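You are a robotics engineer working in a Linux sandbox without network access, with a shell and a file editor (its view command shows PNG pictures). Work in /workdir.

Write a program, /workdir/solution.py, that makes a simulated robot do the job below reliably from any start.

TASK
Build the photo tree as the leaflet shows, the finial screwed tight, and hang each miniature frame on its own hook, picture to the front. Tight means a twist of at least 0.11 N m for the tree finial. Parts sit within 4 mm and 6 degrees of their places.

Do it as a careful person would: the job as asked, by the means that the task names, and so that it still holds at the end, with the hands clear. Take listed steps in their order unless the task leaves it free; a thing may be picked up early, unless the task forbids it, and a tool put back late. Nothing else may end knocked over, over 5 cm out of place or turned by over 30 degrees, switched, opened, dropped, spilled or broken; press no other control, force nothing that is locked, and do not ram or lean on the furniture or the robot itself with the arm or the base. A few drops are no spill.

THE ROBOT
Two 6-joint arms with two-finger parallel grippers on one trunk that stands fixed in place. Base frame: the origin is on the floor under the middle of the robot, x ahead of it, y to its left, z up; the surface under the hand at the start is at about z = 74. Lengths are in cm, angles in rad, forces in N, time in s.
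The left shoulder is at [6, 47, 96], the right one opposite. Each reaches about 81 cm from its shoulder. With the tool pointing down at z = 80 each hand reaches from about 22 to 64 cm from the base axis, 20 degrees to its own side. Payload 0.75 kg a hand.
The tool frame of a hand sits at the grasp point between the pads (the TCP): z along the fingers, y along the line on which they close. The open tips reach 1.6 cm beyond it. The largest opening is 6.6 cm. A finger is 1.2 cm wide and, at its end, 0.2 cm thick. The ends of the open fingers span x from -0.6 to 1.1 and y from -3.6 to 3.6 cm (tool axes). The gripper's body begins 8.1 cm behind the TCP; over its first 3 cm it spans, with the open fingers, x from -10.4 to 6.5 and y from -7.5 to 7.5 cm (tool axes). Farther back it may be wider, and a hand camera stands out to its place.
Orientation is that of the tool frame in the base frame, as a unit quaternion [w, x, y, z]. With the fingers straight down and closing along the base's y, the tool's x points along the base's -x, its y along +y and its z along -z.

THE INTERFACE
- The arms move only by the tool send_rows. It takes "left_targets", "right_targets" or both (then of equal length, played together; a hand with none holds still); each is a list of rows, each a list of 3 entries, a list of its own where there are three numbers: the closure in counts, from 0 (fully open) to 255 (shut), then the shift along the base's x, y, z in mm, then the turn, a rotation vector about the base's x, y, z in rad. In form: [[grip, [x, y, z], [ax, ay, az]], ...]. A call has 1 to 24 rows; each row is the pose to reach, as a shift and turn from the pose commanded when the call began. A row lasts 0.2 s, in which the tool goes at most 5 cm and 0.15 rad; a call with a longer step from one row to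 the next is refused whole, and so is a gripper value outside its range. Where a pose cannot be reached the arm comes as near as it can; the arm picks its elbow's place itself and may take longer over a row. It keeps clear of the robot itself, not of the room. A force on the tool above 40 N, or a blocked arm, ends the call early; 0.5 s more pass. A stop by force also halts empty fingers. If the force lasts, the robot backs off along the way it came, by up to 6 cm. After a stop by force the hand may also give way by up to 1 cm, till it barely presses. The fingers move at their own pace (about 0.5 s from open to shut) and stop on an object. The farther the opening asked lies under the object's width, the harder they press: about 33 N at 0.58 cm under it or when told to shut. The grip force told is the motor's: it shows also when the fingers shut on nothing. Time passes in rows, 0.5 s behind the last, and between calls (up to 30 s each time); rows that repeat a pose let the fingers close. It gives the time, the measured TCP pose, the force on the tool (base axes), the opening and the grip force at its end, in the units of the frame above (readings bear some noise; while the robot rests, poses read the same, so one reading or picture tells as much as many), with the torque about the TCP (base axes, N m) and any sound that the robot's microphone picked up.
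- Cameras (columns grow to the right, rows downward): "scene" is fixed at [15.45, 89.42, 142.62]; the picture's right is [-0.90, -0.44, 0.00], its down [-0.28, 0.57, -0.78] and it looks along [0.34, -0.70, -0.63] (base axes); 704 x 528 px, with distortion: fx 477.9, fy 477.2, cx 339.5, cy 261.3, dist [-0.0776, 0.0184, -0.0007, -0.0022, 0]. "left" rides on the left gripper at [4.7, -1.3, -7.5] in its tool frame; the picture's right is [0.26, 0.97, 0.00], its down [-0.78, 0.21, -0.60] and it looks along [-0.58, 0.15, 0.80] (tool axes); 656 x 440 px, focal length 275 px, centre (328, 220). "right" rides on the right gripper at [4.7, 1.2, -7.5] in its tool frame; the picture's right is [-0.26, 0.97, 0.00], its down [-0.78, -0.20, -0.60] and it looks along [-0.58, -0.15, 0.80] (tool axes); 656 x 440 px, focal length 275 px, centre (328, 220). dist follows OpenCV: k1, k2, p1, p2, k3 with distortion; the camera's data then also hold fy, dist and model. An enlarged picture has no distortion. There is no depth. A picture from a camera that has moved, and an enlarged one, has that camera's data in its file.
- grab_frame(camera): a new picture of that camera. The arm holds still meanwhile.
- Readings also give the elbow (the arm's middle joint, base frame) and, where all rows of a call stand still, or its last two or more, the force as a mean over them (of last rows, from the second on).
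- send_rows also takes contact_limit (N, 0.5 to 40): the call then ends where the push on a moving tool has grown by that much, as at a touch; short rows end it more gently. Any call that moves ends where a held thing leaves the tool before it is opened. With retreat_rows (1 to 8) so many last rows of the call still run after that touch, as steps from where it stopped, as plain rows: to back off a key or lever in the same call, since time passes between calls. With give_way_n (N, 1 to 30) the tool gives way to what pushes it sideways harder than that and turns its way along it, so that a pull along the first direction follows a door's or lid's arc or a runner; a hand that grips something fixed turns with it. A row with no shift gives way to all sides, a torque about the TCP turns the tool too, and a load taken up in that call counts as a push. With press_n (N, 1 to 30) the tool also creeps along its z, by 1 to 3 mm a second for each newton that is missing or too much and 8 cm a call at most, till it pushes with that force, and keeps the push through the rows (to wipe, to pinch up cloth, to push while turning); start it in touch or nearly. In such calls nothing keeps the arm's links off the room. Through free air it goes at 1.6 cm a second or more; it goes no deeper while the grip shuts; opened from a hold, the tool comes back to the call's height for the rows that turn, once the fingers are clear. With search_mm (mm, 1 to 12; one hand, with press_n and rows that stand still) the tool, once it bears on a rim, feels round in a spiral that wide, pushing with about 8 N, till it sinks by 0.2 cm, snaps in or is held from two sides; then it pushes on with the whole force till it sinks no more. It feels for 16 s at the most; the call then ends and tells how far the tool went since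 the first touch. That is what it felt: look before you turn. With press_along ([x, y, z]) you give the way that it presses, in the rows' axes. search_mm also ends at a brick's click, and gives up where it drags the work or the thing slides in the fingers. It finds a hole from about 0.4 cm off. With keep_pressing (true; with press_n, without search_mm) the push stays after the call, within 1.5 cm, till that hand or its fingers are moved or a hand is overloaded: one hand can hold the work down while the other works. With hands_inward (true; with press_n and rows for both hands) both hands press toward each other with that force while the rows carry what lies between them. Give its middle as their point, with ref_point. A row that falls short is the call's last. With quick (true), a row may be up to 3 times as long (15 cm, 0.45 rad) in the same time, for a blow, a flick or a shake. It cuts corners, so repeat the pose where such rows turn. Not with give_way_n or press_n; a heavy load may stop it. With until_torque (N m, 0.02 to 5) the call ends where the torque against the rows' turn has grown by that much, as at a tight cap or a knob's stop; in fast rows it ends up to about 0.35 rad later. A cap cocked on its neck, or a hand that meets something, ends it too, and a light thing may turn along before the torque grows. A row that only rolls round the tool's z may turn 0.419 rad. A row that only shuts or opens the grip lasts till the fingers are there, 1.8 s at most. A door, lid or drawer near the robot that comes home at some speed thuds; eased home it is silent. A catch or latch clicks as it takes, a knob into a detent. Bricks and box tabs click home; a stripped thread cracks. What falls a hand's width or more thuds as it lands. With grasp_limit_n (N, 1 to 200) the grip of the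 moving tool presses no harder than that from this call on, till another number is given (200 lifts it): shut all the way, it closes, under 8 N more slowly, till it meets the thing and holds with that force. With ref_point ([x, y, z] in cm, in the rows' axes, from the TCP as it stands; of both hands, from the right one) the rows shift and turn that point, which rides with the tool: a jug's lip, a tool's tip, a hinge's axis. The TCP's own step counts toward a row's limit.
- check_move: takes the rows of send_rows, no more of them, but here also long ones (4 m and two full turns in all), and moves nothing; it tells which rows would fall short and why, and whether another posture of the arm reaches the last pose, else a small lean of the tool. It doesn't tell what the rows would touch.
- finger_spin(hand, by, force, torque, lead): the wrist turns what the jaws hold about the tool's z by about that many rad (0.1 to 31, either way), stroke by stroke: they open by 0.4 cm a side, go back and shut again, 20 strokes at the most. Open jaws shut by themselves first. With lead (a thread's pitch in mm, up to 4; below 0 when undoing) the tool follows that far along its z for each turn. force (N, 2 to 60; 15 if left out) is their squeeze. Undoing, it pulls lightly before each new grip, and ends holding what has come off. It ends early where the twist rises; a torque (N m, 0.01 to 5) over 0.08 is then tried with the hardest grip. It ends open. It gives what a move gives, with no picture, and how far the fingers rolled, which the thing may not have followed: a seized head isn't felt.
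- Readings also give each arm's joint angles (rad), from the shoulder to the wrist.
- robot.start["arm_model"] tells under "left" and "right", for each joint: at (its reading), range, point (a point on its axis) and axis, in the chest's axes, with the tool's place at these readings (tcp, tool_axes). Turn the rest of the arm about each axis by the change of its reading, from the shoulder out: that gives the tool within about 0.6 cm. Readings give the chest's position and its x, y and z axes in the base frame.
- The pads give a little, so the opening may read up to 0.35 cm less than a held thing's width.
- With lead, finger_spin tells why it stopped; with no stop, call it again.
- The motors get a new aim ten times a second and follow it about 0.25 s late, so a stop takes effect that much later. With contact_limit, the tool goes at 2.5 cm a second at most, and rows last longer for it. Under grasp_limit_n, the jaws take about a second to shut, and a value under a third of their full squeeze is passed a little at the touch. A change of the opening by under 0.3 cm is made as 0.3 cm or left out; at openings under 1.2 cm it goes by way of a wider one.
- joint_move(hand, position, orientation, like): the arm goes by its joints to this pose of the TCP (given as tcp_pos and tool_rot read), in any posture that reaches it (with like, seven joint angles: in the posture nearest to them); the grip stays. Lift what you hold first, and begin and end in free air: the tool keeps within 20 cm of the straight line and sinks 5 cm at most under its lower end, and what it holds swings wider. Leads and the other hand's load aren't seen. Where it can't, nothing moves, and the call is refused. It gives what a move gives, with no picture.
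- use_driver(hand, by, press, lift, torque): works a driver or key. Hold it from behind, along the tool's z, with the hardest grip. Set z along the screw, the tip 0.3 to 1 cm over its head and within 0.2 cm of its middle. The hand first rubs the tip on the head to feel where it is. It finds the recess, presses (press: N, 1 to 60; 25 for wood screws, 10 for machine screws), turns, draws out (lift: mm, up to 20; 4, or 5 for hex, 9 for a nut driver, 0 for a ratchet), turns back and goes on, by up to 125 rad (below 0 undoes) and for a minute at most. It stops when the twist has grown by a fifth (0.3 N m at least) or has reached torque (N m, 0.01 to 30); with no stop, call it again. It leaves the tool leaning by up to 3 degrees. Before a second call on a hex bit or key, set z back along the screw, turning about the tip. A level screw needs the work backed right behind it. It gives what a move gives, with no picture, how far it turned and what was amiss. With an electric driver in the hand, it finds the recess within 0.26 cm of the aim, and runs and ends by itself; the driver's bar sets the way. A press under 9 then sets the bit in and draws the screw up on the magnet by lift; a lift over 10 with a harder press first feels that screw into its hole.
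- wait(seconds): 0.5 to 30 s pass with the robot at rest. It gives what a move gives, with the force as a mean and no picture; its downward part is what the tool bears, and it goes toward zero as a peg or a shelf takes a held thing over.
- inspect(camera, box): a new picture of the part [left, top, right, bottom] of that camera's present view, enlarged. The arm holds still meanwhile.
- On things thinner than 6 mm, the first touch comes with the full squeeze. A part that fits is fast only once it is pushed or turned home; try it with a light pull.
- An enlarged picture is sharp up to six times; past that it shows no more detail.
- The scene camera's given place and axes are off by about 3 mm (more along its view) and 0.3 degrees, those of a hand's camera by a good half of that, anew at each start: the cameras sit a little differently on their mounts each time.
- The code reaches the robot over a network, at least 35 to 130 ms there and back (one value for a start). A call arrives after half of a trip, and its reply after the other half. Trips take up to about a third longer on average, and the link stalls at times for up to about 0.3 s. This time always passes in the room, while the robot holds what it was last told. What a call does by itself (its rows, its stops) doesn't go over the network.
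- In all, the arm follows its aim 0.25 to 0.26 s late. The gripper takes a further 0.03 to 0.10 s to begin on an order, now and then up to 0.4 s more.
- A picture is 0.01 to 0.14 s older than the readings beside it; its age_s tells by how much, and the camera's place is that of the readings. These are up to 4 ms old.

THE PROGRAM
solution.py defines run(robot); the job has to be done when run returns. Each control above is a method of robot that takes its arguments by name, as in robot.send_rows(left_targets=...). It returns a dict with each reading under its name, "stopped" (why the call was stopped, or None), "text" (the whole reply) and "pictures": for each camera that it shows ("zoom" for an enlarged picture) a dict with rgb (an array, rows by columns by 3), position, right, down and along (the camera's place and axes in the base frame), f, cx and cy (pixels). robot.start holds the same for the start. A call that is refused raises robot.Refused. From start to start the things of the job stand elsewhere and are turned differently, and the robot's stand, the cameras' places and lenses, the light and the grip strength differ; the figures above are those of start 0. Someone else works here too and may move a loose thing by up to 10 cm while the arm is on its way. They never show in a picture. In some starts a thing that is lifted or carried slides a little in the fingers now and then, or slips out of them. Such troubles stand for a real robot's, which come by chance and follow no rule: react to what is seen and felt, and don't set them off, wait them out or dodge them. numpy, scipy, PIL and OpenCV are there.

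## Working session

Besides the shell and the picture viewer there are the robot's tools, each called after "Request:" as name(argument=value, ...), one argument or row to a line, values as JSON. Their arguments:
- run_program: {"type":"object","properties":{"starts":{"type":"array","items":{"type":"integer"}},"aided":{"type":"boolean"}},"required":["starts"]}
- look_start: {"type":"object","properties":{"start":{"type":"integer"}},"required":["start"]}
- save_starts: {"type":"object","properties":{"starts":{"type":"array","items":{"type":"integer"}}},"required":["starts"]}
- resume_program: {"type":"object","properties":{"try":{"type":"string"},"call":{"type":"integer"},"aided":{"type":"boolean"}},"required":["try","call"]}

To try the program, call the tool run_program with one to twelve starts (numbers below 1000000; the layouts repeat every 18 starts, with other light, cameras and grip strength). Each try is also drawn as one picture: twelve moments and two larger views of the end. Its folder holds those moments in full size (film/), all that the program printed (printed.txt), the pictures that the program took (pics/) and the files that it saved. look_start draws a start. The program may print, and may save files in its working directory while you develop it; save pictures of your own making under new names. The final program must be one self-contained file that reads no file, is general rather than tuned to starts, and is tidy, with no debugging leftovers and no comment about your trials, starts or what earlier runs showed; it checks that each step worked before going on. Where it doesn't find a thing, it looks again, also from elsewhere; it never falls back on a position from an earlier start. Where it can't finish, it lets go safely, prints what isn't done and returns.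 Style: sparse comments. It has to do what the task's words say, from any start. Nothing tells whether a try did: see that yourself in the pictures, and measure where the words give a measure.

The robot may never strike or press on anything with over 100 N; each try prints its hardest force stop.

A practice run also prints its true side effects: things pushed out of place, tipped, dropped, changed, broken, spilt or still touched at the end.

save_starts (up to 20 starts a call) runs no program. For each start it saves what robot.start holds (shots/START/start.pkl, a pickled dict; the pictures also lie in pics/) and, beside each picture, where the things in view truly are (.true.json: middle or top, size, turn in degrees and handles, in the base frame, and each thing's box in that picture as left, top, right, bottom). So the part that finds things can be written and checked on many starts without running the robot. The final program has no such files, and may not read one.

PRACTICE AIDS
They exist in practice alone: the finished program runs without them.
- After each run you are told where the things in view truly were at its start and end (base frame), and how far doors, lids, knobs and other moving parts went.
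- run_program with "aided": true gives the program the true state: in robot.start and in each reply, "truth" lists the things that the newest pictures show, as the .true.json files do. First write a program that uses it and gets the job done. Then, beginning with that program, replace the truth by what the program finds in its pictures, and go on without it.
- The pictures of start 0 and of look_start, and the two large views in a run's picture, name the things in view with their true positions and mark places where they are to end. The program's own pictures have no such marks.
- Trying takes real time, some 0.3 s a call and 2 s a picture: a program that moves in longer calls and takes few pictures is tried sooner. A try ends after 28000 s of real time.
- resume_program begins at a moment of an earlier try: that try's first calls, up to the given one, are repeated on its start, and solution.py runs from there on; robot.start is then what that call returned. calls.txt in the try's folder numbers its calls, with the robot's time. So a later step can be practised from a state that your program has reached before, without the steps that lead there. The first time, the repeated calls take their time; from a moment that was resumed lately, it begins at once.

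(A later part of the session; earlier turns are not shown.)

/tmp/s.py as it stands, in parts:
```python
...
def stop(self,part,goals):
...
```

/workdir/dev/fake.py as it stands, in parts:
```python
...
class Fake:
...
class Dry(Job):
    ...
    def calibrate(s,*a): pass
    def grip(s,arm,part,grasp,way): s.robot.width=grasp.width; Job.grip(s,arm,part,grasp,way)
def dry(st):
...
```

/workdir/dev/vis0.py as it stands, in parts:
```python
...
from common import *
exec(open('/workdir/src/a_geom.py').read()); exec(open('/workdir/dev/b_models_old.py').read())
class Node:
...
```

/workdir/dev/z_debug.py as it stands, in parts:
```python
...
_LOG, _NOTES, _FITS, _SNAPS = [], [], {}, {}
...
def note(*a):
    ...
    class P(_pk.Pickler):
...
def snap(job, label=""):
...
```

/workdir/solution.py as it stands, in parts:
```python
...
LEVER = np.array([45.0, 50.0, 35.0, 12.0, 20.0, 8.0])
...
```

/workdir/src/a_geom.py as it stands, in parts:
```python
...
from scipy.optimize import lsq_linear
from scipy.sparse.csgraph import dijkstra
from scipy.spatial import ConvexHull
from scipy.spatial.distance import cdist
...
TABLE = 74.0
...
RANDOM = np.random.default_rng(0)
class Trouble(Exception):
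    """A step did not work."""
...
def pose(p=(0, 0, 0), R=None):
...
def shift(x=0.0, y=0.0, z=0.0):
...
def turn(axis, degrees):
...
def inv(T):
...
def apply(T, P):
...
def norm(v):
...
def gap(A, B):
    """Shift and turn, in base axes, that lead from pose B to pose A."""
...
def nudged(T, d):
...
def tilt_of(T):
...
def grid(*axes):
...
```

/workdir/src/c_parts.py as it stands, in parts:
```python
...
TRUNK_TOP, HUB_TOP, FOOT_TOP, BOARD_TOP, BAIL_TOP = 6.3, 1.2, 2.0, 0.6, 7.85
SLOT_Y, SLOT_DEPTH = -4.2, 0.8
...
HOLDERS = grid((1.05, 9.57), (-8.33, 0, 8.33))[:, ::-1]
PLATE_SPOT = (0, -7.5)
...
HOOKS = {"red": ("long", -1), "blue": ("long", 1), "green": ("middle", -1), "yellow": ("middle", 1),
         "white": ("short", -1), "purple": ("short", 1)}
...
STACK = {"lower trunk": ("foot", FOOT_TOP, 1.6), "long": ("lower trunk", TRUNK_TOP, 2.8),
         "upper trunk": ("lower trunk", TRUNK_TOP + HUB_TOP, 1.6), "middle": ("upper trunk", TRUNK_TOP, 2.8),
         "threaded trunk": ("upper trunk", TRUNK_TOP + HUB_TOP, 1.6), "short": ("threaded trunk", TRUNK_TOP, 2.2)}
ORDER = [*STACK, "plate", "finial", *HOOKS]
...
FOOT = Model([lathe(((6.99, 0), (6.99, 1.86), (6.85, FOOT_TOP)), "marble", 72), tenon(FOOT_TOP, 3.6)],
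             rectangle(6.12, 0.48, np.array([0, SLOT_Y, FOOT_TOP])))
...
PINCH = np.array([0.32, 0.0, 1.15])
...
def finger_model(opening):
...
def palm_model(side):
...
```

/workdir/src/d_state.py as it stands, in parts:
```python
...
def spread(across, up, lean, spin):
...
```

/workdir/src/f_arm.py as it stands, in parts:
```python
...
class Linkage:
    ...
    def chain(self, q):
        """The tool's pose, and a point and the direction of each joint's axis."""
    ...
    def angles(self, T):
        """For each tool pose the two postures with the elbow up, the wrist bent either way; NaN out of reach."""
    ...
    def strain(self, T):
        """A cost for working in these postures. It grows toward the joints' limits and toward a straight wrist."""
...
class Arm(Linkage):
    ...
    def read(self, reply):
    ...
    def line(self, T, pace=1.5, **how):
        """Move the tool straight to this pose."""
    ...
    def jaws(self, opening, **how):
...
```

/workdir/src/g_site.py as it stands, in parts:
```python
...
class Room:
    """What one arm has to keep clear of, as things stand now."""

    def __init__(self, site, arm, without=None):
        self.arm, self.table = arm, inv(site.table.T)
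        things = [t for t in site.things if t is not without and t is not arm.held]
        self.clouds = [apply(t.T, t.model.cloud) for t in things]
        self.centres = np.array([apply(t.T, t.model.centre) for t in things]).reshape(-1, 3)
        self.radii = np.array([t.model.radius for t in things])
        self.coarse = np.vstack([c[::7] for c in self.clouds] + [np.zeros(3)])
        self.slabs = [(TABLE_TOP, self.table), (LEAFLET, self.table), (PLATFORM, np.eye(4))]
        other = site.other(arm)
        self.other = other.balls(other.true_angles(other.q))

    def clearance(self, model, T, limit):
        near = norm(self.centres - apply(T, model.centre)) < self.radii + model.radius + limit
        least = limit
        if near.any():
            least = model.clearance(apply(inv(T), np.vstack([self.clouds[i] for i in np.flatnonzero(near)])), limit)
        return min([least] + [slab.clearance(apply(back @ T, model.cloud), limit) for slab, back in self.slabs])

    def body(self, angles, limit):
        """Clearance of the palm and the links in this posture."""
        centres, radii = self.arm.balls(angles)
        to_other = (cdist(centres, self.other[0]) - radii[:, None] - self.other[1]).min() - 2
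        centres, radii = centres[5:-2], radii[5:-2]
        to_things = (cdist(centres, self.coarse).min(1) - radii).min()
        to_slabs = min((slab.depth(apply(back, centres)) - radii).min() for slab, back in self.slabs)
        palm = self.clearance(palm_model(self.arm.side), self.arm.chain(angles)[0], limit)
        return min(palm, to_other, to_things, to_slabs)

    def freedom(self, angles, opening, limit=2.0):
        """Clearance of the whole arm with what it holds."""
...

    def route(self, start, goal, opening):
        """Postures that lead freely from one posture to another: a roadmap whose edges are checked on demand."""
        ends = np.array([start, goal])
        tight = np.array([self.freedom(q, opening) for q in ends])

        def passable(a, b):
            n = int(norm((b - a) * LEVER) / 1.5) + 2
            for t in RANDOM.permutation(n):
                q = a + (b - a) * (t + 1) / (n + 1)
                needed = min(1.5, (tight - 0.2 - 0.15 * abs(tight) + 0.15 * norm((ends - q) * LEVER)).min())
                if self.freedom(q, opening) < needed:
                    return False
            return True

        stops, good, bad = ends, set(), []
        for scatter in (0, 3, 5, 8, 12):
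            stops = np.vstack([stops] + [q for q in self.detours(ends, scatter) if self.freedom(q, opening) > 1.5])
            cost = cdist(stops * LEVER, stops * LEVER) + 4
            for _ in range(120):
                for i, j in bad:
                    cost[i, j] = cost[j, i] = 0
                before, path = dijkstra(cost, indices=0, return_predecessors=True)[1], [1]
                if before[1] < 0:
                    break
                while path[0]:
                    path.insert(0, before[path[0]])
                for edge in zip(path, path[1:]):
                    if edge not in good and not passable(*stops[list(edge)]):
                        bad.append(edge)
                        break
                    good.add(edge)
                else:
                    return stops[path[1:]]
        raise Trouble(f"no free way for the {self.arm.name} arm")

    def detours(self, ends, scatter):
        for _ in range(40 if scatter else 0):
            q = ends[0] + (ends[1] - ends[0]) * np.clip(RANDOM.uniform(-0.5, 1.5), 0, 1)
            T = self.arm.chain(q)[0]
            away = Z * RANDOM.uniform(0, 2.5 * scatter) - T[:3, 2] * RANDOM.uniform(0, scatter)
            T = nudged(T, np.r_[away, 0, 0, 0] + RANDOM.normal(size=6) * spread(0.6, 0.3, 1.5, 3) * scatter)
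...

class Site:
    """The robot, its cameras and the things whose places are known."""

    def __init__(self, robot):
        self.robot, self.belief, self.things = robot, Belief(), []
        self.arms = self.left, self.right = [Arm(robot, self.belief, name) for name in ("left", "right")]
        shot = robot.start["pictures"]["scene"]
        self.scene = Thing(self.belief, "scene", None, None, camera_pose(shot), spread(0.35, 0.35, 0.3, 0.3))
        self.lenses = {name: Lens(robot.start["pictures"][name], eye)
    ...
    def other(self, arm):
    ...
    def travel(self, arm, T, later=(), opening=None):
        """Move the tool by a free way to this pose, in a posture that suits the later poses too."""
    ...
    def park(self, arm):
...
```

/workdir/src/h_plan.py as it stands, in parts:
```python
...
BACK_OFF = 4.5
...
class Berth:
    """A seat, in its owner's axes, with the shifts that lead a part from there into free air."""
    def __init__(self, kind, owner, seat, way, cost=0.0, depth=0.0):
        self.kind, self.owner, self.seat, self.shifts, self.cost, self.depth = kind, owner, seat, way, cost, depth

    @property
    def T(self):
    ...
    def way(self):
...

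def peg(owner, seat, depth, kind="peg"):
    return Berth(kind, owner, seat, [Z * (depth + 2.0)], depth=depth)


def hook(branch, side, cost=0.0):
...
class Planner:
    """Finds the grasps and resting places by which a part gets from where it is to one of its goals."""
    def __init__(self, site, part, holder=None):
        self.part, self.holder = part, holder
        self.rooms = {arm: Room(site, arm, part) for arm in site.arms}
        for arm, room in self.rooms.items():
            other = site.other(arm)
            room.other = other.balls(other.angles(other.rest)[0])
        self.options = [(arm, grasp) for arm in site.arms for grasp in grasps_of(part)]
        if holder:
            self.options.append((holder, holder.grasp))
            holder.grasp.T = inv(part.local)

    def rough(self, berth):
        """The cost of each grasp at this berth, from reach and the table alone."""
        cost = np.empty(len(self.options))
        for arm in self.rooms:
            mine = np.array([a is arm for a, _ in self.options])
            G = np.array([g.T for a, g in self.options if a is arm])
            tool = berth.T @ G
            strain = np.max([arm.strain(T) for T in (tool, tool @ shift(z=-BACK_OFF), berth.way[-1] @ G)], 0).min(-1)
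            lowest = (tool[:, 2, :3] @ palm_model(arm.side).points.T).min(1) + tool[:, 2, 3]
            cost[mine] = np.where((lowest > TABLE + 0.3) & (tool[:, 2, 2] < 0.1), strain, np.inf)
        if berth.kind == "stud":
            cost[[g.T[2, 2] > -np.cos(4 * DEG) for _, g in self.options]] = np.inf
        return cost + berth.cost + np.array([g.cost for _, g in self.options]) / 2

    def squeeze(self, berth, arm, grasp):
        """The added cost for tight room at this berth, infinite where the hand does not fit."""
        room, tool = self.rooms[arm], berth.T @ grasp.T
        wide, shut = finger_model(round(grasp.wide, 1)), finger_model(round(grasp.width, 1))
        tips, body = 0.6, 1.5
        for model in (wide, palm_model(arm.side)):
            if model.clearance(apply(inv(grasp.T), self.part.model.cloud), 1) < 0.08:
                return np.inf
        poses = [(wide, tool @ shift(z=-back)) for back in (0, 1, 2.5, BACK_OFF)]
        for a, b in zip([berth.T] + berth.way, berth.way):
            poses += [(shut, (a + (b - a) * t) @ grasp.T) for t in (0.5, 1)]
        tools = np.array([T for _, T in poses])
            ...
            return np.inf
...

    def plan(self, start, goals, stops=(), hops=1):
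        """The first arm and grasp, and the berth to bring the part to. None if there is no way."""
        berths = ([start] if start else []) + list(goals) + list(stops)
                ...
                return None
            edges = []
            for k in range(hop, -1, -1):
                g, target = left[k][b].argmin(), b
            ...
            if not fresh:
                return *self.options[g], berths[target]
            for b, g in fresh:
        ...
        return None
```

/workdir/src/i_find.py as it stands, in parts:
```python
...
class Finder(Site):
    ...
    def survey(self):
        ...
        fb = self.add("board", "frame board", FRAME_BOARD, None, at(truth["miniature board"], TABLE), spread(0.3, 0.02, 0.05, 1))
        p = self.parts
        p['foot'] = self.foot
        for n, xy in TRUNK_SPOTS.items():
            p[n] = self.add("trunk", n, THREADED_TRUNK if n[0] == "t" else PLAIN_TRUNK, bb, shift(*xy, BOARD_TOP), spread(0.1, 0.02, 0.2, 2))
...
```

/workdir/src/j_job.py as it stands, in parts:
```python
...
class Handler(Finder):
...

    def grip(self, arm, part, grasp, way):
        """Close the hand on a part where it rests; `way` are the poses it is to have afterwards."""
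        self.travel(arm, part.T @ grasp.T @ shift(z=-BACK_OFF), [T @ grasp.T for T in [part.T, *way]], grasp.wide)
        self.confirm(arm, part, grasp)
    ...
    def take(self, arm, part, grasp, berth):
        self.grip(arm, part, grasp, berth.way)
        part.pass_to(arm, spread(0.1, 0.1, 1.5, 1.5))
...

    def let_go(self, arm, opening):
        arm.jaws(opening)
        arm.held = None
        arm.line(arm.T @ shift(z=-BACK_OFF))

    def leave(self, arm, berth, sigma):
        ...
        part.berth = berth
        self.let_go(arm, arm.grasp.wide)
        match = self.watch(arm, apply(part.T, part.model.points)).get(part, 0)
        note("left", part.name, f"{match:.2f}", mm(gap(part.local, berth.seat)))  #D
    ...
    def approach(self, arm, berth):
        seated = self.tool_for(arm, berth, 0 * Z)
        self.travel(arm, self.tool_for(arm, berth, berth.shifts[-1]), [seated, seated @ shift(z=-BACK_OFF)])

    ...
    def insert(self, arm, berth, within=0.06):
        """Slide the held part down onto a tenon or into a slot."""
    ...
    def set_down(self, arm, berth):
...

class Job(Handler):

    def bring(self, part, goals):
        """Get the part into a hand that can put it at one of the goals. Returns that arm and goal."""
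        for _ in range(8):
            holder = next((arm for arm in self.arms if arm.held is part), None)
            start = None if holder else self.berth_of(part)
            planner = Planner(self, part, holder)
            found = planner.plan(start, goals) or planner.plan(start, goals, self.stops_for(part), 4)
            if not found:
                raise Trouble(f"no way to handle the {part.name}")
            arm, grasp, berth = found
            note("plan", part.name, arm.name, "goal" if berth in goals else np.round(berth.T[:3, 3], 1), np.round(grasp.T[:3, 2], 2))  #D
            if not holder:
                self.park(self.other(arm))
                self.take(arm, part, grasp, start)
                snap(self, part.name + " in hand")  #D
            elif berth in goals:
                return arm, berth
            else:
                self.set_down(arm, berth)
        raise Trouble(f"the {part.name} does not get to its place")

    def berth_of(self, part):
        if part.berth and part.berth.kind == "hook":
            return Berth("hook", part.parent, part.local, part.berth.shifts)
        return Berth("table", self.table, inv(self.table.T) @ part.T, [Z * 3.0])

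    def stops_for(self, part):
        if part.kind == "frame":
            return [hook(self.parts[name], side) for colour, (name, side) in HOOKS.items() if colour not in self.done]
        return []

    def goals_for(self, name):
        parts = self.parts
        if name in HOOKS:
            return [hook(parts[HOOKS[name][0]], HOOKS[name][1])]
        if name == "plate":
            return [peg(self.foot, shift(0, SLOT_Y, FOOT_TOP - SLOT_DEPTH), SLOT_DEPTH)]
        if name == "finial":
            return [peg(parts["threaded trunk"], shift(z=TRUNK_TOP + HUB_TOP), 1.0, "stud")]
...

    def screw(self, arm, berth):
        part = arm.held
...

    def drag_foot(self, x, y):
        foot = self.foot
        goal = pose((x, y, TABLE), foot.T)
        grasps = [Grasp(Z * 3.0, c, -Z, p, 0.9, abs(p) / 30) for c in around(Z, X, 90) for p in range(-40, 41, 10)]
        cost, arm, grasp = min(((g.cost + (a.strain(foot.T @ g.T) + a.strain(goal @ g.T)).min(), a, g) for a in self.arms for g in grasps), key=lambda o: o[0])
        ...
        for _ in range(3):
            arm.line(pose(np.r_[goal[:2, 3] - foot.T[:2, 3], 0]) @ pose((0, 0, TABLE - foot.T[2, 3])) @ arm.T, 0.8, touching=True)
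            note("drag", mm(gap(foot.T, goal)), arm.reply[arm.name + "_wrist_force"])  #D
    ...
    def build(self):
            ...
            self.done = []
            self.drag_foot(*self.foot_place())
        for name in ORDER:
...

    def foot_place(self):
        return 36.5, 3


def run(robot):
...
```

```bash
cd /workdir && python3 - <<'E'
import re
s=open('src/g_site.py').read()
a=s.index('    def route(self'); b=s.index('class Site:')
s=s[:a]+'''    def route(self, start, goal, opening):
        """Postures that lead freely from one posture to another, found by growing a tree from each end."""
        ends = np.array([start, goal])
        tight = np.array([self.freedom(q, opening) for q in ends])

        def advance(a, b):
            n = int(norm((b - a) * LEVER) / 1.2) + 1
            for i in range(1, n + 1):
                q = a + (b - a) * i / n
                needed = min(1.5, (tight - 0.2 - 0.15 * abs(tight) + 0.12 * norm((ends - q) * LEVER)).min())
                if self.freedom(q, opening) < needed:
                    return a + (b - a) * (i - 1) / n
            return b

        def grow(tree, target):
            branch = tree[norm((np.array([path[-1] for path in tree]) - target) * LEVER).argmin()]
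            tree.append(branch + [advance(branch[-1], target)])
            return tree[-1]

        trees = [[[start]], [[goal]]]
        for k in range(1500):
            near = grow(trees[k % 2], self.detour(ends, min(3 + k / 10, 14)) if k else goal)
            far = grow(trees[1 - k % 2], near[-1])
            if far[-1] is near[-1]:
                path, out = (near + far[-2::-1])[::1 - 2 * (k % 2)], [start]
                while path:
                    i = next((i for i in range(len(path) - 1, 0, -1) if advance(out[-1], path[i]) is path[i]), 0)
                    out, path = out + [path[i]], path[i + 1:]
                return out[1:]
        raise Trouble(f"no free way for the {self.arm.name} arm")

    def detour(self, ends, scatter):
        while True:
            q = ends[0] + (ends[1] - ends[0]) * np.clip(RANDOM.uniform(-0.7, 1.7), 0, 1)
            T = self.arm.chain(q)[0]
            away = Z * RANDOM.uniform(-0.3, 2) - T[:3, 2] * RANDOM.uniform(0, 1)
            T = nudged(T, scatter * (np.r_[away, 0, 0, 0] + RANDOM.normal(size=6) * spread(0.6, 0.3, 1.5, 3)))
            options = self.arm.angles(T)[np.isfinite(self.arm.strain(T))]
            if len(options):
                return options[norm(options - q).argmin()]


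'''+s[b:]
open('src/g_site.py','w').write(s)
s=open('src/a_geom.py').read().replace('from scipy.sparse.csgraph import dijkstra\n','')
open('src/a_geom.py','w').write(s)
E
python3 dev/fake.py 4 | grep -e plan -e TROUB -e calls -e Error | tail -n +11
```

```text
[0] plan short left goal [-0.17  0.   -0.98]
[0] plan short left goal [-0.17 -0.   -0.99]
[0] plan plate right goal [-0.71  0.   -0.71]
[0] plan plate right goal [-0.71 -0.   -0.71]
TROUBLE 4 Trouble('no way to handle the finial')
4 calls 151 rows 1173 cpu 5
```

```bash
cd /workdir && python3 - <<'E'
s=open('src/h_plan.py').read()
s=s.replace('''        self.kind, self.owner, self.seat, self.shifts, self.cost, self.depth = kind, owner, seat, way, cost, depth
''','''        self.kind, self.owner, self.seat, self.shifts, self.cost, self.depth = kind, owner, seat, way, cost, depth
        self.back = 2.6 if kind == "thread" else BACK_OFF
''')
s=s.replace('''def peg(owner, seat, depth, kind="peg"):
    return Berth(kind, owner, seat, [Z * (depth + 2.0)], depth=depth)
''','''def peg(owner, seat, depth, cost=0.0):
    return Berth("peg", owner, seat, [Z * (depth + 2.0)], cost, depth)


def stud(trunk, kind, cost=0.0):
    return Berth(kind, trunk, shift(z=TRUNK_TOP + HUB_TOP), [Z * 2.5], cost, 1.0)
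''')
s=s.replace("tool @ shift(z=-BACK_OFF), berth.way[-1] @ G)","tool @ shift(z=-berth.back), berth.way[-1] @ G)")
s=s.replace('if berth.kind == "stud":','if berth.kind == "thread":')
s=s.replace("for back in (0, 1, 2.5, BACK_OFF)]","for back in (0, 1, 2, berth.back)]")
s=s.replace('''"""The first arm and grasp, and the berth to bring the part to. None if there is no way."""''','''"""The first arm and grasp, the berth to bring the part to, and the whole cost. None if there is no way."""''')
s=s.replace('''            edges = []
''','''            edges, whole = [], left[hop][b].min()
''')
s=s.replace("return *self.options[g], berths[target]","return *self.options[g], berths[target], whole")
s=s.replace("Room(site, arm, part)","Room(site, arm, [part])")
open('src/h_plan.py','w').write(s)

s=open('src/g_site.py').read()
s=s.replace("def __init__(self, site, arm, without=None):","def __init__(self, site, arm, without=()):").replace("if t is not without and t is not arm.held","if t not in without and t is not arm.held")
s=s.replace('''    def clearance(self, model, T, limit):
        near = norm(self.centres - apply(T, model.centre)) < self.radii + model.radius + limit
        least = limit
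        if near.any():
            least = model.clearance(apply(inv(T), np.vstack([self.clouds[i] for i in np.flatnonzero(near)])), limit)
        return min([least] + [slab.clearance(apply(back @ T, model.cloud), limit) for slab, back in self.slabs])
''','''    def to_things(self, model, T, limit):
        near = np.flatnonzero(norm(self.centres - apply(T, model.centre)) < self.radii + model.radius + limit)
        return model.clearance(apply(inv(T), np.vstack([self.clouds[i] for i in near])), limit) if len(near) else limit

    def clearance(self, model, T, limit):
        to_slabs = min(slab.clearance(apply(back @ T, model.cloud), limit) for slab, back in self.slabs)
        return min(self.to_things(model, T, limit), to_slabs)
''')
open('src/g_site.py','w').write(s)

s=open('src/j_job.py').read()
a=s.index('class Job(Handler):'); b=s.index('    def screw(self')
s=s[:a]+'''class Job(Handler):

    def plan(self, part, goals):
        holder = next((arm for arm in self.arms if arm.held is part), None)
        start = None if holder else self.berth_of(part)
        planner = Planner(self, part, holder)
        found = planner.plan(start, goals)
        if not found or found[-1] > 8:
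            found = planner.plan(start, goals, self.stops_for(part), 4)
        return found

    def bring(self, part, goals):
        """Get the part into a hand that can put it at one of the goals. Returns that arm and goal."""
        for _ in range(10):
            found = self.plan(part, goals)
            if not found:
                raise Trouble(f"no way to handle the {part.name}")
            arm, grasp, berth, cost = found
            note("plan", part.name, arm.name, "goal" if berth in goals else (berth.kind, np.round(berth.T[:3, 3], 1)), np.round(grasp.T[:3, 1:3].T.ravel(), 2), f"{cost:.1f}")  #D
            if arm.held is not part:
                self.park(self.other(arm))
                self.take(arm, part, grasp, self.berth_of(part))
                snap(self, part.name + " in hand")  #D
            elif berth in goals:
                return arm, berth
            else:
                self.set_down(arm, berth)
        raise Trouble(f"the {part.name} does not get to its place")

    def berth_of(self, part):
        if part.berth:
            return Berth(part.berth.kind, part.parent, part.local, part.berth.shifts)
        return Berth("table", self.table, inv(self.table.T) @ part.T, [Z * 3.0])

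    def free_spots(self, part, count=30):
        room, spots = Room(self, self.left, [part]), []
        for _ in range(600):
            seat = shift(*RANDOM.uniform((-50, 5), (50, 36))) @ turn(Z, RANDOM.uniform(0, 360))
            if len(spots) < count and room.to_things(part.model, self.table.T @ seat, 2.5) >= 2.5:
                spots.append(Berth("table", self.table, seat, [Z * 3.0], 0.5))
        return spots

    def stops_for(self, part):
        """Where the part may wait for another grip."""
        board, turns = self.frame_board, (np.eye(4), turn(Z, 180))
        if part.kind == "frame":
            stops = [hook(self.parts[name], side) for name, side in HOOKS.values()]
            stops += [peg(board, shift(*at, BOARD_TOP) @ R, 1.0, 0.5) for at in HOLDERS for R in turns]
            others = np.array([apply(t.T, t.model.centre) for t in self.things if t.kind == "frame" and t is not part])
            return [stop for stop in stops if norm(others - apply(stop.T, part.model.centre)).min() > 4]
        if part.kind == "plate":
            return [peg(board, shift(*PLATE_SPOT, BOARD_TOP) @ R, 0.8) for R in turns]
        return self.free_spots(part) + [stud(self.parts["threaded trunk"], "stud", 1)] * (part.kind == "finial")

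    def goals_for(self, name):
        parts = self.parts
        if name in HOOKS:
            return [hook(parts[HOOKS[name][0]], HOOKS[name][1])]
        if name == "plate":
            return [peg(self.foot, shift(0, SLOT_Y, FOOT_TOP - SLOT_DEPTH), SLOT_DEPTH)]
        if name == "finial":
            return [stud(parts["threaded trunk"], "thread")]
        owner, height, depth = STACK[name]
        turns = (0, 90, 180, 270) if parts[name].kind == "trunk" else (0,)
        return [peg(parts[owner], shift(z=height) @ turn(Z, a), depth) for a in turns]

    def rehearse(self, site):
        """The cost of each step with the foot at this site, as far as the steps can be done."""
        kept, costs = [(t, t.parent, t.local) for t in self.things], []
        self.foot.local = site
        for name in ORDER:
            part, goals = self.parts[name], self.goals_for(name)
            found = self.plan(part, goals)
            if not found:
                break
            costs.append(found[-1])
            part.parent, part.local = goals[0].owner, goals[0].seat
        for thing, thing.parent, thing.local in kept:
            pass
        return costs

'''+s[b:]
s=s.replace('berth.kind == "stud"','berth.kind == "thread"')
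s=s.replace('''    def grip(self, arm, part, grasp, way):''','''    def grip(self, arm, part, grasp, way, back=BACK_OFF):''').replace("self.travel(arm, part.T @ grasp.T @ shift(z=-BACK_OFF), [T","self.travel(arm, part.T @ grasp.T @ shift(z=-back), [T")
s=s.replace('''    def let_go(self, arm, opening):
        arm.jaws(opening)
        arm.held = None
        arm.line(arm.T @ shift(z=-BACK_OFF))''','''    def let_go(self, arm, opening, back=BACK_OFF):
        arm.jaws(opening)
        arm.held = None
        arm.line(arm.T @ shift(z=-back))''')
s=s.replace("        self.let_go(arm, arm.grasp.wide)\n","        self.let_go(arm, arm.grasp.wide, berth.back)\n")
s=s.replace("[seated, seated @ shift(z=-BACK_OFF)]","[seated, seated @ shift(z=-berth.back)]")
s=s.replace("self.grip(arm, part, grasp, berth.way)","self.grip(arm, part, grasp, berth.way, 2.6 if berth.kind == \"stud\" else BACK_OFF)")
open('src/j_job.py','w').write(s)
s=open('src/i_find.py').read()
s=s.replace('''        p = self.parts
''','''        p = self.parts
        self.frame_board, self.branch_board = fb, bb
''')
open('src/i_find.py','w').write(s)
s=open('dev/fake.py').read()
s=s.replace("def grip(s,arm,part,grasp,way): s.robot.width=grasp.width; Job.grip(s,arm,part,grasp,way)","def grip(s,arm,part,grasp,*a): s.robot.width=grasp.width; Job.grip(s,arm,part,grasp,*a)")
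open('dev/fake.py','w').write(s)
E
cat > dev/sites.py <<'E'
import sys; sys.path.insert(0,'/workdir/dev')
import fake
from fake import *
fake._VERBOSE=False
for L in map(int,sys.argv[1:]):
    r=Fake(L); j=r.job=Dry(r); j.survey()
    room=Room(j,j.left,[j.foot]+[j.parts[n] for n in ('long','middle','short','finial')])
    print('layout',L,j.foot.T[:2,3])
    for x in (35.5,38,40.5,43):
        for y in (4,7,10,13):
            T=pose((x,y,TABLE),j.foot.T)
            if (inv(j.table.T)@T)[1,3]<7.3 or room.to_things(FOOT,T,1)<0.8 or np.hypot(x-6,y-47)>54.5: continue
            t=time.time(); c=j.rehearse(T); print(' ',x,y,f'{sum(c):.0f}' if len(c)==14 else 'no '+ORDER[len(c)],' '.join(f'{v:.1f}' for v in c),f'{time.time()-t:.0f}s',flush=True)
E
(timeout 550 python3 dev/sites.py 4 > /tmp/s4.txt 2>&1 &) ; timeout 550 python3 dev/sites.py 3 2>&1 | tail -20; cat /tmp/s4.txt
```

```text
layout 3 [50. 12.]
  35.5 4 no plate 0.4 0.3 0.1 0.3 0.4 1.3 1s
  35.5 7 37 0.4 0.3 0.2 0.3 0.4 1.3 4.1 0.1 5.2 1.5 5.2 1.4 8.9 8.1 3s
  35.5 10 39 0.4 0.3 0.2 0.3 0.4 1.3 5.5 0.1 5.2 1.4 5.2 1.4 8.9 8.1 3s
  35.5 13 no plate 0.4 0.3 0.2 0.3 0.4 1.3 1s
  38 4 41 0.4 0.3 0.1 0.3 0.4 1.3 3.9 2.5 10.3 3.8 5.1 1.4 2.6 8.5 3s
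  38 7 39 0.4 0.3 0.2 0.3 0.4 1.3 3.0 0.2 5.2 3.7 5.1 1.4 8.9 8.5 3s
  38 10 no plate 0.4 0.3 0.2 0.3 0.4 1.3 1s
  38 13 no plate 0.4 0.3 0.2 0.3 0.4 1.3 1s
  40.5 7 40 0.4 0.3 0.2 0.3 0.4 1.3 3.0 1.0 5.2 3.7 5.1 1.4 8.9 8.9 3s
  40.5 10 no plate 0.4 0.3 0.2 0.3 0.4 1.3 1s
  40.5 13 no plate 0.4 0.3 0.2 0.3 0.4 1.3 1s
  43 7 no finial 0.4 0.3 0.2 0.4 0.4 1.5 3.6 1s
  43 10 no plate 0.4 0.3 0.2 0.3 0.4 1.3 1s
  43 13 no plate 0.4 0.3 0.2 0.3 0.4 1.3 1s
layout 4 [45. -8.]
  35.5 4 32 0.3 0.3 0.3 0.3 2.2 0.3 6.1 0.9 5.6 2.6 5.6 2.3 2.3 2.6 2s
  35.5 7 no threaded trunk 0.3 0.3 0.3 0.3 1s
  38 4 no threaded trunk 0.3 0.3 0.3 0.3 1s
  38 7 37 0.3 0.3 0.3 0.3 2.1 0.3 5.4 0.8 5.6 2.5 5.6 2.3 8.8 2.6 3s
  40.5 7 37 0.3 0.3 0.3 0.3 1.0 0.3 5.7 1.0 5.6 2.6 5.6 2.3 8.8 2.6 3s
  43 7 no finial 0.3 0.3 0.3 0.3 0.6 4.4 6.0 1s
```

```bash
cd /workdir && cat > /tmp/t.py <<'E'
import sys; sys.path.insert(0,'/workdir/dev')
import fake
from fake import *
fake._VERBOSE=False
L=int(sys.argv[1]); r=Fake(L); j=r.job=Dry(r); j.survey()
j.foot.local=pose((float(sys.argv[2]),float(sys.argv[3]),TABLE),j.foot.T)
name=sys.argv[4]
for n in ORDER[:ORDER.index(name)]:
    g=j.goals_for(n)[0]; j.parts[n].parent,j.parts[n].local=g.owner,g.seat
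part=j.parts[name]; P=Planner(j,part); a,b=j.berth_of(part),j.goals_for(name)[0]
ra,rb=P.rough(a),P.rough(b)
for i,(arm,g) in enumerate(P.options):
    if np.isfinite(ra[i]+rb[i]):
        T=b.T@g.T; room=P.rooms[arm]; q=arm.angles(T)[0]
        print(arm.name,apply(g.T,PINCH).round(1),g.T[:3,1].round(1),g.T[:3,2].round(2),f'{ra[i]:.1f} {rb[i]:.1f} sq {P.squeeze(a,arm,g):.1f} {P.squeeze(b,arm,g):.1f} tips {room.clearance(finger_model(round(g.wide,1)),T,1):.2f} palm {room.clearance(palm_model(arm.side),T,3):.1f} body {room.body(q,3):.1f}',q.round(2))
E
python3 /tmp/t.py 3 36 9 plate
```

```text
left [-2.   0.   2.2] [0. 1. 0.] [ 0.71  0.   -0.71] 2.7 1.0 sq inf inf tips -0.00 palm -1.5 body -1.5 [ 0.69  0.51  2.16  1.72  0.58 -2.46]
left [-2.   0.   2.2] [ 0. -1.  0.] [ 0.71  0.   -0.71] 2.6 1.0 sq inf inf tips -0.00 palm -1.5 body -1.5 [0.68 0.52 2.17 1.74 0.59 0.65]
right [0. 0. 2.] [-1.  0.  0.] [ 0.    0.31 -0.95] 0.5 3.0 sq 0.0 inf tips 0.57 palm -2.6 body -2.6 [ 1.23  1.15  0.6  -0.31  1.3   1.3 ]
right [0. 0. 2.] [-1.  0.  0.] [ 0.    0.41 -0.91] 0.4 2.1 sq 0.0 inf tips 0.51 palm -2.0 body -2.0 [ 1.27  1.11  0.7  -0.43  1.23  1.39]
right [0. 0. 2.] [-1.  0.  0.] [ 0.    0.5  -0.87] 0.4 1.7 sq 0.2 inf tips 0.45 palm -1.1 body -1.1 [ 1.3   1.1   0.77 -0.55  1.18  1.49]
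right [0. 0. 2.] [-1.  0.  0.] [ 0.    0.59 -0.81] 0.4 1.6 sq 0.4 inf tips 0.44 palm -0.0 body -0.0 [ 1.33  1.09  0.82 -0.67  1.16  1.59]
right [0. 0. 2.] [-1.  0.  0.] [ 0.    0.67 -0.74] 0.3 1.6 sq 0.3 2.1 tips 0.51 palm 1.1 body 1.1 [ 1.36  1.1   0.86 -0.8   1.15  1.69]
right [0. 0. 2.] [-1.  0.  0.] [ 0.    0.74 -0.67] 0.4 1.9 sq 1.1 inf tips 0.44 palm 1.7 body 0.5 [ 1.39  1.11  0.88 -0.92  1.16  1.78]
right [0. 0. 2.] [-1.  0.  0.] [ 0.    0.81 -0.59] 0.4 2.3 sq inf inf tips 0.47 palm 0.6 body -0.9 [ 1.41  1.14  0.88 -1.04  1.19  1.87]
right [0. 0. 2.] [1. 0. 0.] [ 0.    0.31 -0.95] 0.7 3.0 sq 0.0 inf tips 0.61 palm -0.1 body -0.1 [ 1.24  1.14  0.63 -0.31  1.28 -1.82]
right [0. 0. 2.] [1. 0. 0.] [ 0.    0.41 -0.91] 0.7 2.3 sq 0.0 inf tips 0.55 palm 0.4 body 0.4 [ 1.28  1.11  0.72 -0.43  1.22 -1.73]
right [0. 0. 2.] [1. 0. 0.] [ 0.    0.5  -0.87] 0.6 2.0 sq 0.1 inf tips 0.50 palm -0.7 body -0.7 [ 1.31  1.09  0.79 -0.55  1.17 -1.64]
right [0. 0. 2.] [1. 0. 0.] [ 0.    0.59 -0.81] 0.5 1.8 sq 0.8 inf tips 0.48 palm -1.6 body -1.6 [ 1.34  1.09  0.83 -0.68  1.15 -1.54]
right [0. 0. 2.] [1. 0. 0.] [ 0.    0.67 -0.74] 0.5 1.9 sq inf inf tips 0.54 palm -2.6 body -2.6 [ 1.37  1.1   0.86 -0.8   1.15 -1.44]
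right [0. 0. 2.] [1. 0. 0.] [ 0.    0.74 -0.67] 0.6 2.2 sq inf inf tips 0.48 palm -3.5 body -3.5 [ 1.4   1.12  0.88 -0.92  1.16 -1.35]
right [-2.   0.   2.2] [0. 1. 0.] [-0.71  0.   -0.71] 1.0 1.0 sq 1.8 inf tips -0.80 palm -1.4 body -1.6 [1.03 0.86 1.39 1.14 0.41 1.64]
right [-2.   0.   2.2] [0. 1. 0.] [-0.5   0.   -0.87] 1.0 1.1 sq 0.0 inf tips -0.80 palm -1.0 body -2.2 [1.07 0.91 1.15 0.41 0.65 2.37]
right [-2.   0.   2.2] [0. 1. 0.] [-0.26  0.   -0.97] 1.0 2.2 sq 0.0 inf tips -0.80 palm -1.5 body -1.5 [1.11 1.07 0.75 0.13 1.09 2.64]
right [-2.   0.   2.2] [ 0. -1.  0.] [-0.26  0.   -0.97] 0.9 2.5 sq 0.0 inf tips -0.80 palm -1.5 body -1.7 [ 1.12  1.1   0.68  0.13  1.13 -0.5 ]
right [-2.   0.   2.2] [ 0. -1.  0.] [-0.5   0.   -0.87] 1.0 1.0 sq 0.0 inf tips -0.80 palm -0.9 body -1.8 [ 1.08  0.92  1.12  0.39  0.67 -0.75]
right [-2.   0.   2.2] [ 0. -1.  0.] [-0.71  0.   -0.71] 1.0 1.0 sq 1.8 inf tips -0.80 palm -1.4 body -2.0 [ 1.03  0.87  1.37  1.1   0.42 -1.46]
right [0.  0.  2.2] [0. 1. 0.] [-0.71  0.   -0.71] 1.0 1.0 sq 1.8 inf tips -0.03 palm -1.4 body -1.4 [1.01 0.82 1.48 1.25 0.41 1.5 ]
right [0.  0.  2.2] [0. 1. 0.] [-0.5   0.   -0.87] 1.0 1.0 sq 1.1 inf tips -0.40 palm -1.6 body -3.6 [1.05 0.85 1.27 0.45 0.6  2.3 ]
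right [0.  0.  2.2] [0. 1. 0.] [-0.26  0.   -0.97] 1.0 1.4 sq 0.0 inf tips -0.80 palm -1.3 body -1.4 [1.1  0.98 0.94 0.14 1.   2.6 ]
right [0.  0.  2.2] [ 0. -1.  0.] [-0.26  0.   -0.97] 0.9 1.3 sq 0.0 inf tips -0.80 palm -1.4 body -1.6 [ 1.1   1.    0.88  0.14  1.03 -0.53]
right [0.  0.  2.2] [ 0. -1.  0.] [-0.5   0.   -0.87] 1.0 0.9 sq 0.9 inf tips -0.47 palm -1.6 body -3.4 [ 1.06  0.86  1.24  0.44  0.62 -0.82]
right [0.  0.  2.2] [ 0. -1.  0.] [-0.71  0.   -0.71] 1.0 1.0 sq 1.8 inf tips -0.03 palm -1.4 body -1.4 [ 1.01  0.82  1.46  1.21  0.41 -1.59]
right [2.  0.  2.2] [0. 1. 0.] [-0.71  0.   -0.71] 1.0 1.0 sq 1.8 inf tips -0.03 palm -1.5 body -1.5 [0.98 0.78 1.57 1.35 0.41 1.37]
right [2.  0.  2.2] [0. 1. 0.] [-0.5   0.   -0.87] 1.0 1.0 sq 0.9 inf tips -0.03 palm -2.0 body -3.4 [1.03 0.8  1.38 0.5  0.56 2.23]
right [2.  0.  2.2] [0. 1. 0.] [-0.26  0.   -0.97] 1.0 1.1 sq 0.0 inf tips -0.03 palm -1.1 body -2.1 [1.08 0.91 1.08 0.15 0.93 2.57]
right [2.  0.  2.2] [ 0. -1.  0.] [-0.26  0.   -0.97] 0.9 0.9 sq 0.0 inf tips -0.27 palm -0.1 body -1.5 [ 1.08  0.92  1.04  0.15  0.95 -0.56]
right [2.  0.  2.2] [ 0. -1.  0.] [-0.5   0.   -0.87] 1.0 0.9 sq 1.1 inf tips -0.03 palm -2.0 body -3.8 [ 1.04  0.81  1.35  0.49  0.58 -0.89]
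right [2.  0.  2.2] [ 0. -1.  0.] [-0.71  0.   -0.71] 1.0 1.1 sq 1.8 inf tips -0.03 palm -1.5 body -1.5 [ 0.99  0.78  1.55  1.31  0.41 -1.72]
```

```bash
cd /workdir && python3 - <<'E'
s=open('src/g_site.py').read()
s=s.replace("centres[5:-2], radii[5:-2]","centres[5:-3], radii[5:-3]")
open('src/g_site.py','w').write(s)
E
sed -i 's/for x in (35.5,38,40.5,43)/for x in (35,36.5,38,39.5,41,42.5,44)/; s/for y in (4,7,10,13)/for y in (3,5,7,9,11)/' dev/sites.py
(timeout 570 python3 dev/sites.py 0 1 2 4 5 6 7 8 > /tmp/s4.txt 2>&1 &) ; timeout 570 python3 dev/sites.py 3 12 13 14 15 16 17 9 > /tmp/s5.txt 2>&1; sleep 20; cat /tmp/s4.txt /tmp/s5.txt | awk '/^layout/{printf "\n%s:",$0; next} {if($3=="no") printf " (%s,%s)-%s",$1,$2,substr($4,1,3); else printf " (%s,%s)=%s",$1,$2,$3}'
```

```text
layout 0 [55.  7.]: (38,3)-fin (38,5)=36 (38,7)=41 (38,9)=43 (38,11)-pla (39.5,5)-fin (39.5,7)=41 (39.5,9)=42 (39.5,11)-pla (41,7)=43 (41,9)-pla (41,11)-pla (42.5,7)-fin (42.5,9)-pla (42.5,11)-pla (44,9)-pla (44,11)-pla
layout 1 [45.  7.]: (35,3)-pla (35,5)-pla (35,7)-pla (35,9)-pla (35,11)-pla (36.5,3)=35 (36.5,5)=33 (36.5,7)=36 (36.5,9)=34 (36.5,11)-pla (38,3)-fin (38,5)=35 (38,7)=35 (38,9)=34 (38,11)-pla (39.5,5)-fin (39.5,7)=34 (39.5,9)=35 (39.5,11)-pla (41,7)=36 (41,9)-pla (41,11)-pla (42.5,7)-fin (42.5,9)-pla (42.5,11)-pla (44,9)-pla (44,11)-pla
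layout 2 [50. -8.]: (35,3)-pla (35,5)-pla (35,7)-pla (36.5,3)=39 (36.5,5)=39 (36.5,7)=45 (38,3)-fin (38,5)=40 (38,7)=45 (39.5,5)-thr (39.5,7)-thr (41,7)-thr (42.5,7)-fin
layout 4 [45. -8.]: (35,3)-pla (35,5)-pla (35,7)-thr (36.5,3)=29 (36.5,5)-thr (36.5,7)-thr (38,3)-fin (38,5)-thr (38,7)=37 (39.5,5)-fin (39.5,7)=36 (41,7)=37 (42.5,7)-fin
layout 5 [50.  2.]: (35,3)-pla (35,5)-pla (35,7)-pla (35,9)-pla (35,11)-pla (36.5,3)=29 (36.5,5)=28 (36.5,7)=34 (36.5,9)=35 (36.5,11)-pla (38,3)-fin (38,5)=29 (38,7)=34 (38,9)=35 (38,11)-pla (39.5,5)-fin (39.5,7)=34 (39.5,9)=35 (39.5,11)-pla (41,7)=37 (41,9)-pla (41,11)-pla (42.5,7)-fin (42.5,9)-pla (42.5,11)-pla (44,9)-pla (44,11)-thr
layout 6 [55. -3.]: (38,3)-fin (38,5)=46 (38,7)=51 (39.5,5)-fin (39.5,7)=52 (41,7)=62 (42.5,7)-fin
layout 7 [50.  2.]: (35,3)-pla (35,5)-pla (35,7)-pla (35,9)-pla (35,11)-pla (36.5,3)=32 (36.5,5)=35 (36.5,7)=42 (36.5,9)=42 (36.5,11)-pla (38,3)-fin (38,5)=33 (38,7)=42 (38,9)=42 (38,11)-pla (39.5,5)-fin (39.5,7)=41 (39.5,9)=42 (39.5,11)-pla (41,7)=43 (41,9)-pla (41,11)-pla (42.5,7)-fin (42.5,9)-pla (42.5,11)-pla (44,9)-pla
layout 3 [50. 12.]: (35,5)-pla (35,7)-pla (35,9)-pla (35,11)-pla (36.5,5)=44 (36.5,7)=38 (36.5,9)=38 (36.5,11)-pla (38,5)=38 (38,7)=39 (38,9)=39 (38,11)-pla (39.5,5)-fin (39.5,7)=39 (39.5,9)=39 (39.5,11)-pla (41,7)=41 (41,9)-pla (41,11)-pla (42.5,7)-fin (42.5,9)-pla (42.5,11)-pla (44,9)-pla (44,11)-pla
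layout 12 [60.  7.]: (42.5,7)-fin (42.5,9)-pla (42.5,11)-pla (44,9)-pla (44,11)-pla
layout 13 [55. -8.]: (38,3)-sho (38,5)-sho (38,7)-sho (38,9)-sho (39.5,5)-sho (39.5,7)-sho (39.5,9)-sho (41,7)-sho (41,9)-sho (42.5,7)-sho (42.5,9)-sho (44,9)-thr
layout 14 [60. -3.]: (42.5,7)-fin (42.5,9)-pla (44,9)-pla
layout 15 [55. -8.]: (38,3)-fin (38,5)=36 (39.5,5)-fin
layout 16 [45. 12.]: (35,5)-pla (35,7)-pla (35,9)-pla (35,11)-pla (36.5,5)-pla (36.5,7)=50 (36.5,9)=49 (36.5,11)-pla (38,5)-pla (38,7)=55 (38,9)=53 (38,11)-pla (39.5,5)-pla (39.5,7)=55 (39.5,9)-pla (39.5,11)-pla (41,7)-pur (41,9)-pla (41,11)-pla (42.5,7)-fin (42.5,9)-pla (42.5,11)-pla (44,9)-pla (44,11)-pla
layout 17 [45.  7.]: (35,3)-pla (35,5)-pla (35,7)-pla (35,9)-pla (35,11)-pla (36.5,3)=53 (36.5,5)=45 (36.5,7)=49 (36.5,9)=54 (36.5,11)-pla (38,3)-fin (38,5)=49 (38,7)=53 (38,9)=51 (38,11)-pla (39.5,5)-fin (39.5,7)=53 (39.5,9)-pla (39.5,11)-pla (41,7)=55 (41,9)-pla (41,11)-pla (42.5,7)-fin (42.5,9)-pla (42.5,11)-pla (44,9)-pla (44,11)-pla
layout 9 [50. -3.]: (35,3)-pla (35,5)-pla (35,7)-pla (35,9)-pla (35,11)-pla (36.5,3)=25 (36.5,5)=25 (36.5,7)=36 (36.5,9)=38 (36.5,11)-pla (38,3)-fin (38,5)=31 (38,7)=38 (38,9)=38 (38,11)-pla (39.5,5)-fin (39.5,7)=37 (39.5,9)=39 (39.5,11)-pla (41,7)=33 (41,9)-thr (41,11)-thr (42.5,7)-fin (42.5,9)-pla (42.5,11)-thr (44,9)-pla (44,11)-pla
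```

```bash
cd /workdir && python3 - <<'E'
s=open('src/j_job.py').read()
s=s.replace('''        room, spots = Room(self, self.left, [part]), []
        for _ in range(600):
            seat = shift(*RANDOM.uniform((-50, 5), (50, 36))) @ turn(Z, RANDOM.uniform(0, 360))
''','''        room, spots = Room(self, self.left, [part]), []
        lying = pose(-Z * (part.model.points @ part.T[2, :3]).min(), part.T)
        rests = [np.eye(4)] + [lying] * (part.kind == "branch" and part.parent is None and tilt_of(part.T) > 40)
        for i in range(600):
            seat = shift(*RANDOM.uniform((-50, 5), (50, 36))) @ turn(Z, RANDOM.uniform(0, 360)) @ rests[i % len(rests)]
''').replace("def free_spots(self, part, count=30):","def free_spots(self, part, count=50):")
a=s.index('    def rehearse(self'); b=s.index('    def screw(self')
s=s[:a]+'''    def rehearse(self, site, bound):
        """What the job would cost with the foot at this site. The steps that are most often cramped come first."""
        kept, whole = [(t, t.parent, t.local) for t in self.things], 0
        for name in ("finial", "plate", "threaded trunk", "middle", "long", *HOOKS):
            self.foot.local = site
            for earlier in ORDER[:ORDER.index(name)]:
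                goal = self.goals_for(earlier)[0]
                self.parts[earlier].parent, self.parts[earlier].local = goal.owner, goal.seat
            found = self.plan(self.parts[name], self.goals_for(name))
            whole += found[-1] * (1.5 if name in ("finial", "plate") else 0.5) if found else 60
            for thing, parent, local in kept:
                thing.parent, thing.local = parent, local
            if whole > bound:
                break
        return whole

    def choose_site(self):
        """Where the foot should stand so that both arms reach what they have to."""
        room = Room(self, self.left, [t for t in self.things if t.kind != "board"])
        best, least = None, np.inf
        for x, y, yaw in grid(np.arange(36.5, 47, 1.5), np.arange(4, 15, 2), (0, 12)):
            site = pose((x, y, TABLE)) @ turn(Z, yaw - 90)
            if (inv(self.table.T) @ site)[1, 3] > 7.3 and np.hypot(x - 6, y - 47) < 54 and room.to_things(FOOT, site, 1) > 0.9:
                cost = self.rehearse(site, least + BOUND) + yaw / 8
                note("site", x, y, yaw, f"{cost:.1f}")  #D
                if cost < least:
                    best, least = site, cost
        return best

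'''+s[b:]
s=s.replace("least + BOUND","least + 100")
open('src/j_job.py','w').write(s)
E
cat > dev/sites.py <<'E'
import sys; sys.path.insert(0,'/workdir/dev')
import fake
from fake import *
fake._VERBOSE=False
for L in map(int,sys.argv[1:]):
    r=Fake(L); j=r.job=Dry(r); j.survey(); fake._NOTES.clear(); t=time.time()
    j.choose_site(); R=sorted((float(n.split()[5]),n.split()[2:5]) for n in fake._NOTES if 'site' in n)
    print(L,j.foot.T[:2,3],len(R),f'{time.time()-t:.0f}s',' '.join(f"({','.join(f'{float(v):g}' for v in a)})={c:.0f}" for c,a in R[:9]),flush=True)
E
(timeout 570 python3 dev/sites.py 4 2 6 15 > /tmp/s4.txt 2>&1 &) ; timeout 570 python3 dev/sites.py 12 14 16 17 > /tmp/s5.txt 2>&1; cat /tmp/s4.txt /tmp/s5.txt
```

```text
4 [45. -8.] 14 33s (36.5,4,12)=22 (38,4,12)=22 (39.5,6,0)=23 (36.5,6,12)=32 (36.5,8,12)=32 (36.5,4,0)=79 (36.5,6,0)=80 (38,6,12)=80 (38,6,0)=80
2 [50. -8.] 16 42s (36.5,4,12)=15 (38,4,12)=19 (39.5,6,12)=26 (36.5,6,12)=27 (36.5,8,12)=28 (38,6,12)=28 (38,8,12)=28 (36.5,4,0)=29 (36.5,6,0)=29
6 [55. -3.] 16 43s (38,4,12)=20 (38,6,12)=24 (39.5,6,12)=25 (39.5,8,12)=25 (38,8,12)=26 (41,8,12)=27 (38,6,0)=27 (38,4,0)=28 (39.5,6,0)=29
15 [55. -8.] 2 4s (38,4,12)=17 (38,4,0)=20
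12 [60.  7.] 18 35s (42.5,8,12)=17 (42.5,10,12)=18 (42.5,12,12)=20 (44,10,12)=20 (42.5,8,0)=21 (42.5,12,0)=73 (42.5,10,0)=74 (44,12,0)=74 (42.5,14,0)=74
14 [60. -3.] 3 5s (42.5,8,12)=17 (42.5,10,12)=18 (42.5,8,0)=21
16 [45. 12.] 58 161s (41,8,12)=33 (36.5,10,12)=34 (36.5,8,12)=34 (41,10,12)=35 (42.5,8,12)=35 (36.5,8,0)=36 (36.5,6,0)=37 (38,8,0)=37 (36.5,12,12)=38
17 [45.  7.] 62 142s (36.5,4,12)=28 (36.5,6,12)=28 (38,6,0)=29 (38,6,12)=30 (41,8,12)=30 (39.5,6,12)=30 (38,4,12)=30 (36.5,4,0)=30 (36.5,6,0)=31
```

```bash
cd /workdir && python3 - <<'E'
s=open('src/j_job.py').read()
s=s.replace('''    def drag_foot(self, x, y):
        foot = self.foot
        goal = pose((x, y, TABLE), foot.T)
''','''    def drag_foot(self, goal):
        foot = self.foot
''')
s=s.replace("arm.line(pose(np.r_[goal[:2, 3] - foot.T[:2, 3], 0]) @ pose((0, 0, TABLE - foot.T[2, 3])) @ arm.T, 0.8, touching=True)","arm.line(nudged(foot.T, gap(goal, foot.T) * (1, 1, 1, 0, 0, 1)) @ inv(foot.local), 0.8, touching=True)")
s=s.replace("self.drag_foot(*self.foot_place())","self.drag_foot(self.choose_site())")
s=s.replace('''    def foot_place(self):
        return 36.5, 3

''','')
s=s.replace("least + 100","least").replace("(0, 12)):","(12, 20)):").replace("+ yaw / 8","+ yaw / 5")
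open('src/j_job.py','w').write(s)
E
python3 dev/fake.py 4 | grep -e plan -e TROUB -e calls -e Error -e '] foot' | tail -n 40;  python3 dev/make.py 4
```

```text
[0] foot [0. 0. 0. 0. 0. 0.]
[0] plan lower trunk left goal [-1.    0.    0.    0.    0.42 -0.91] 0.3
[0] plan lower trunk left goal [-1.   -0.    0.   -0.    0.42 -0.91] 0.1
[0] plan long left goal [ 0.  1.  0.  0.  0. -1.] 0.4
[0] plan long left goal [-0.  1. -0.  0. -0. -1.] 0.3
[0] plan upper trunk left goal [-1.    0.    0.    0.    0.42 -0.91] 0.2
[0] plan upper trunk left goal [-1.   -0.    0.   -0.    0.42 -0.91] 0.1
[0] plan middle left goal [ 0.  1.  0.  0.  0. -1.] 0.4
[0] plan middle left goal [-0.  1. -0.  0. -0. -1.] 0.3
[0] plan threaded trunk left goal [-1.    0.    0.    0.    0.42 -0.91] 0.3
[0] plan threaded trunk left goal [-1.   -0.    0.   -0.    0.42 -0.91] 0.1
[0] plan short left goal [ 0.    1.    0.   -0.17  0.   -0.98] 0.9
[0] plan short left goal [ 0.    1.   -0.   -0.17 -0.   -0.99] 0.6
[0] plan plate right goal [ 0.    1.    0.   -0.71  0.   -0.71] 3.8
[0] plan plate right goal [-0.    1.   -0.01 -0.71 -0.   -0.71] 1.4
[0] plan finial left goal [-0.5   0.87  0.    0.    0.   -1.  ] 1.1
[0] plan finial left goal [-0.5   0.87  0.01 -0.    0.   -1.  ] 0.8
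TROUBLE 4 Trouble('no way to handle the red')
4 calls 171 rows 1306 cpu 28
```

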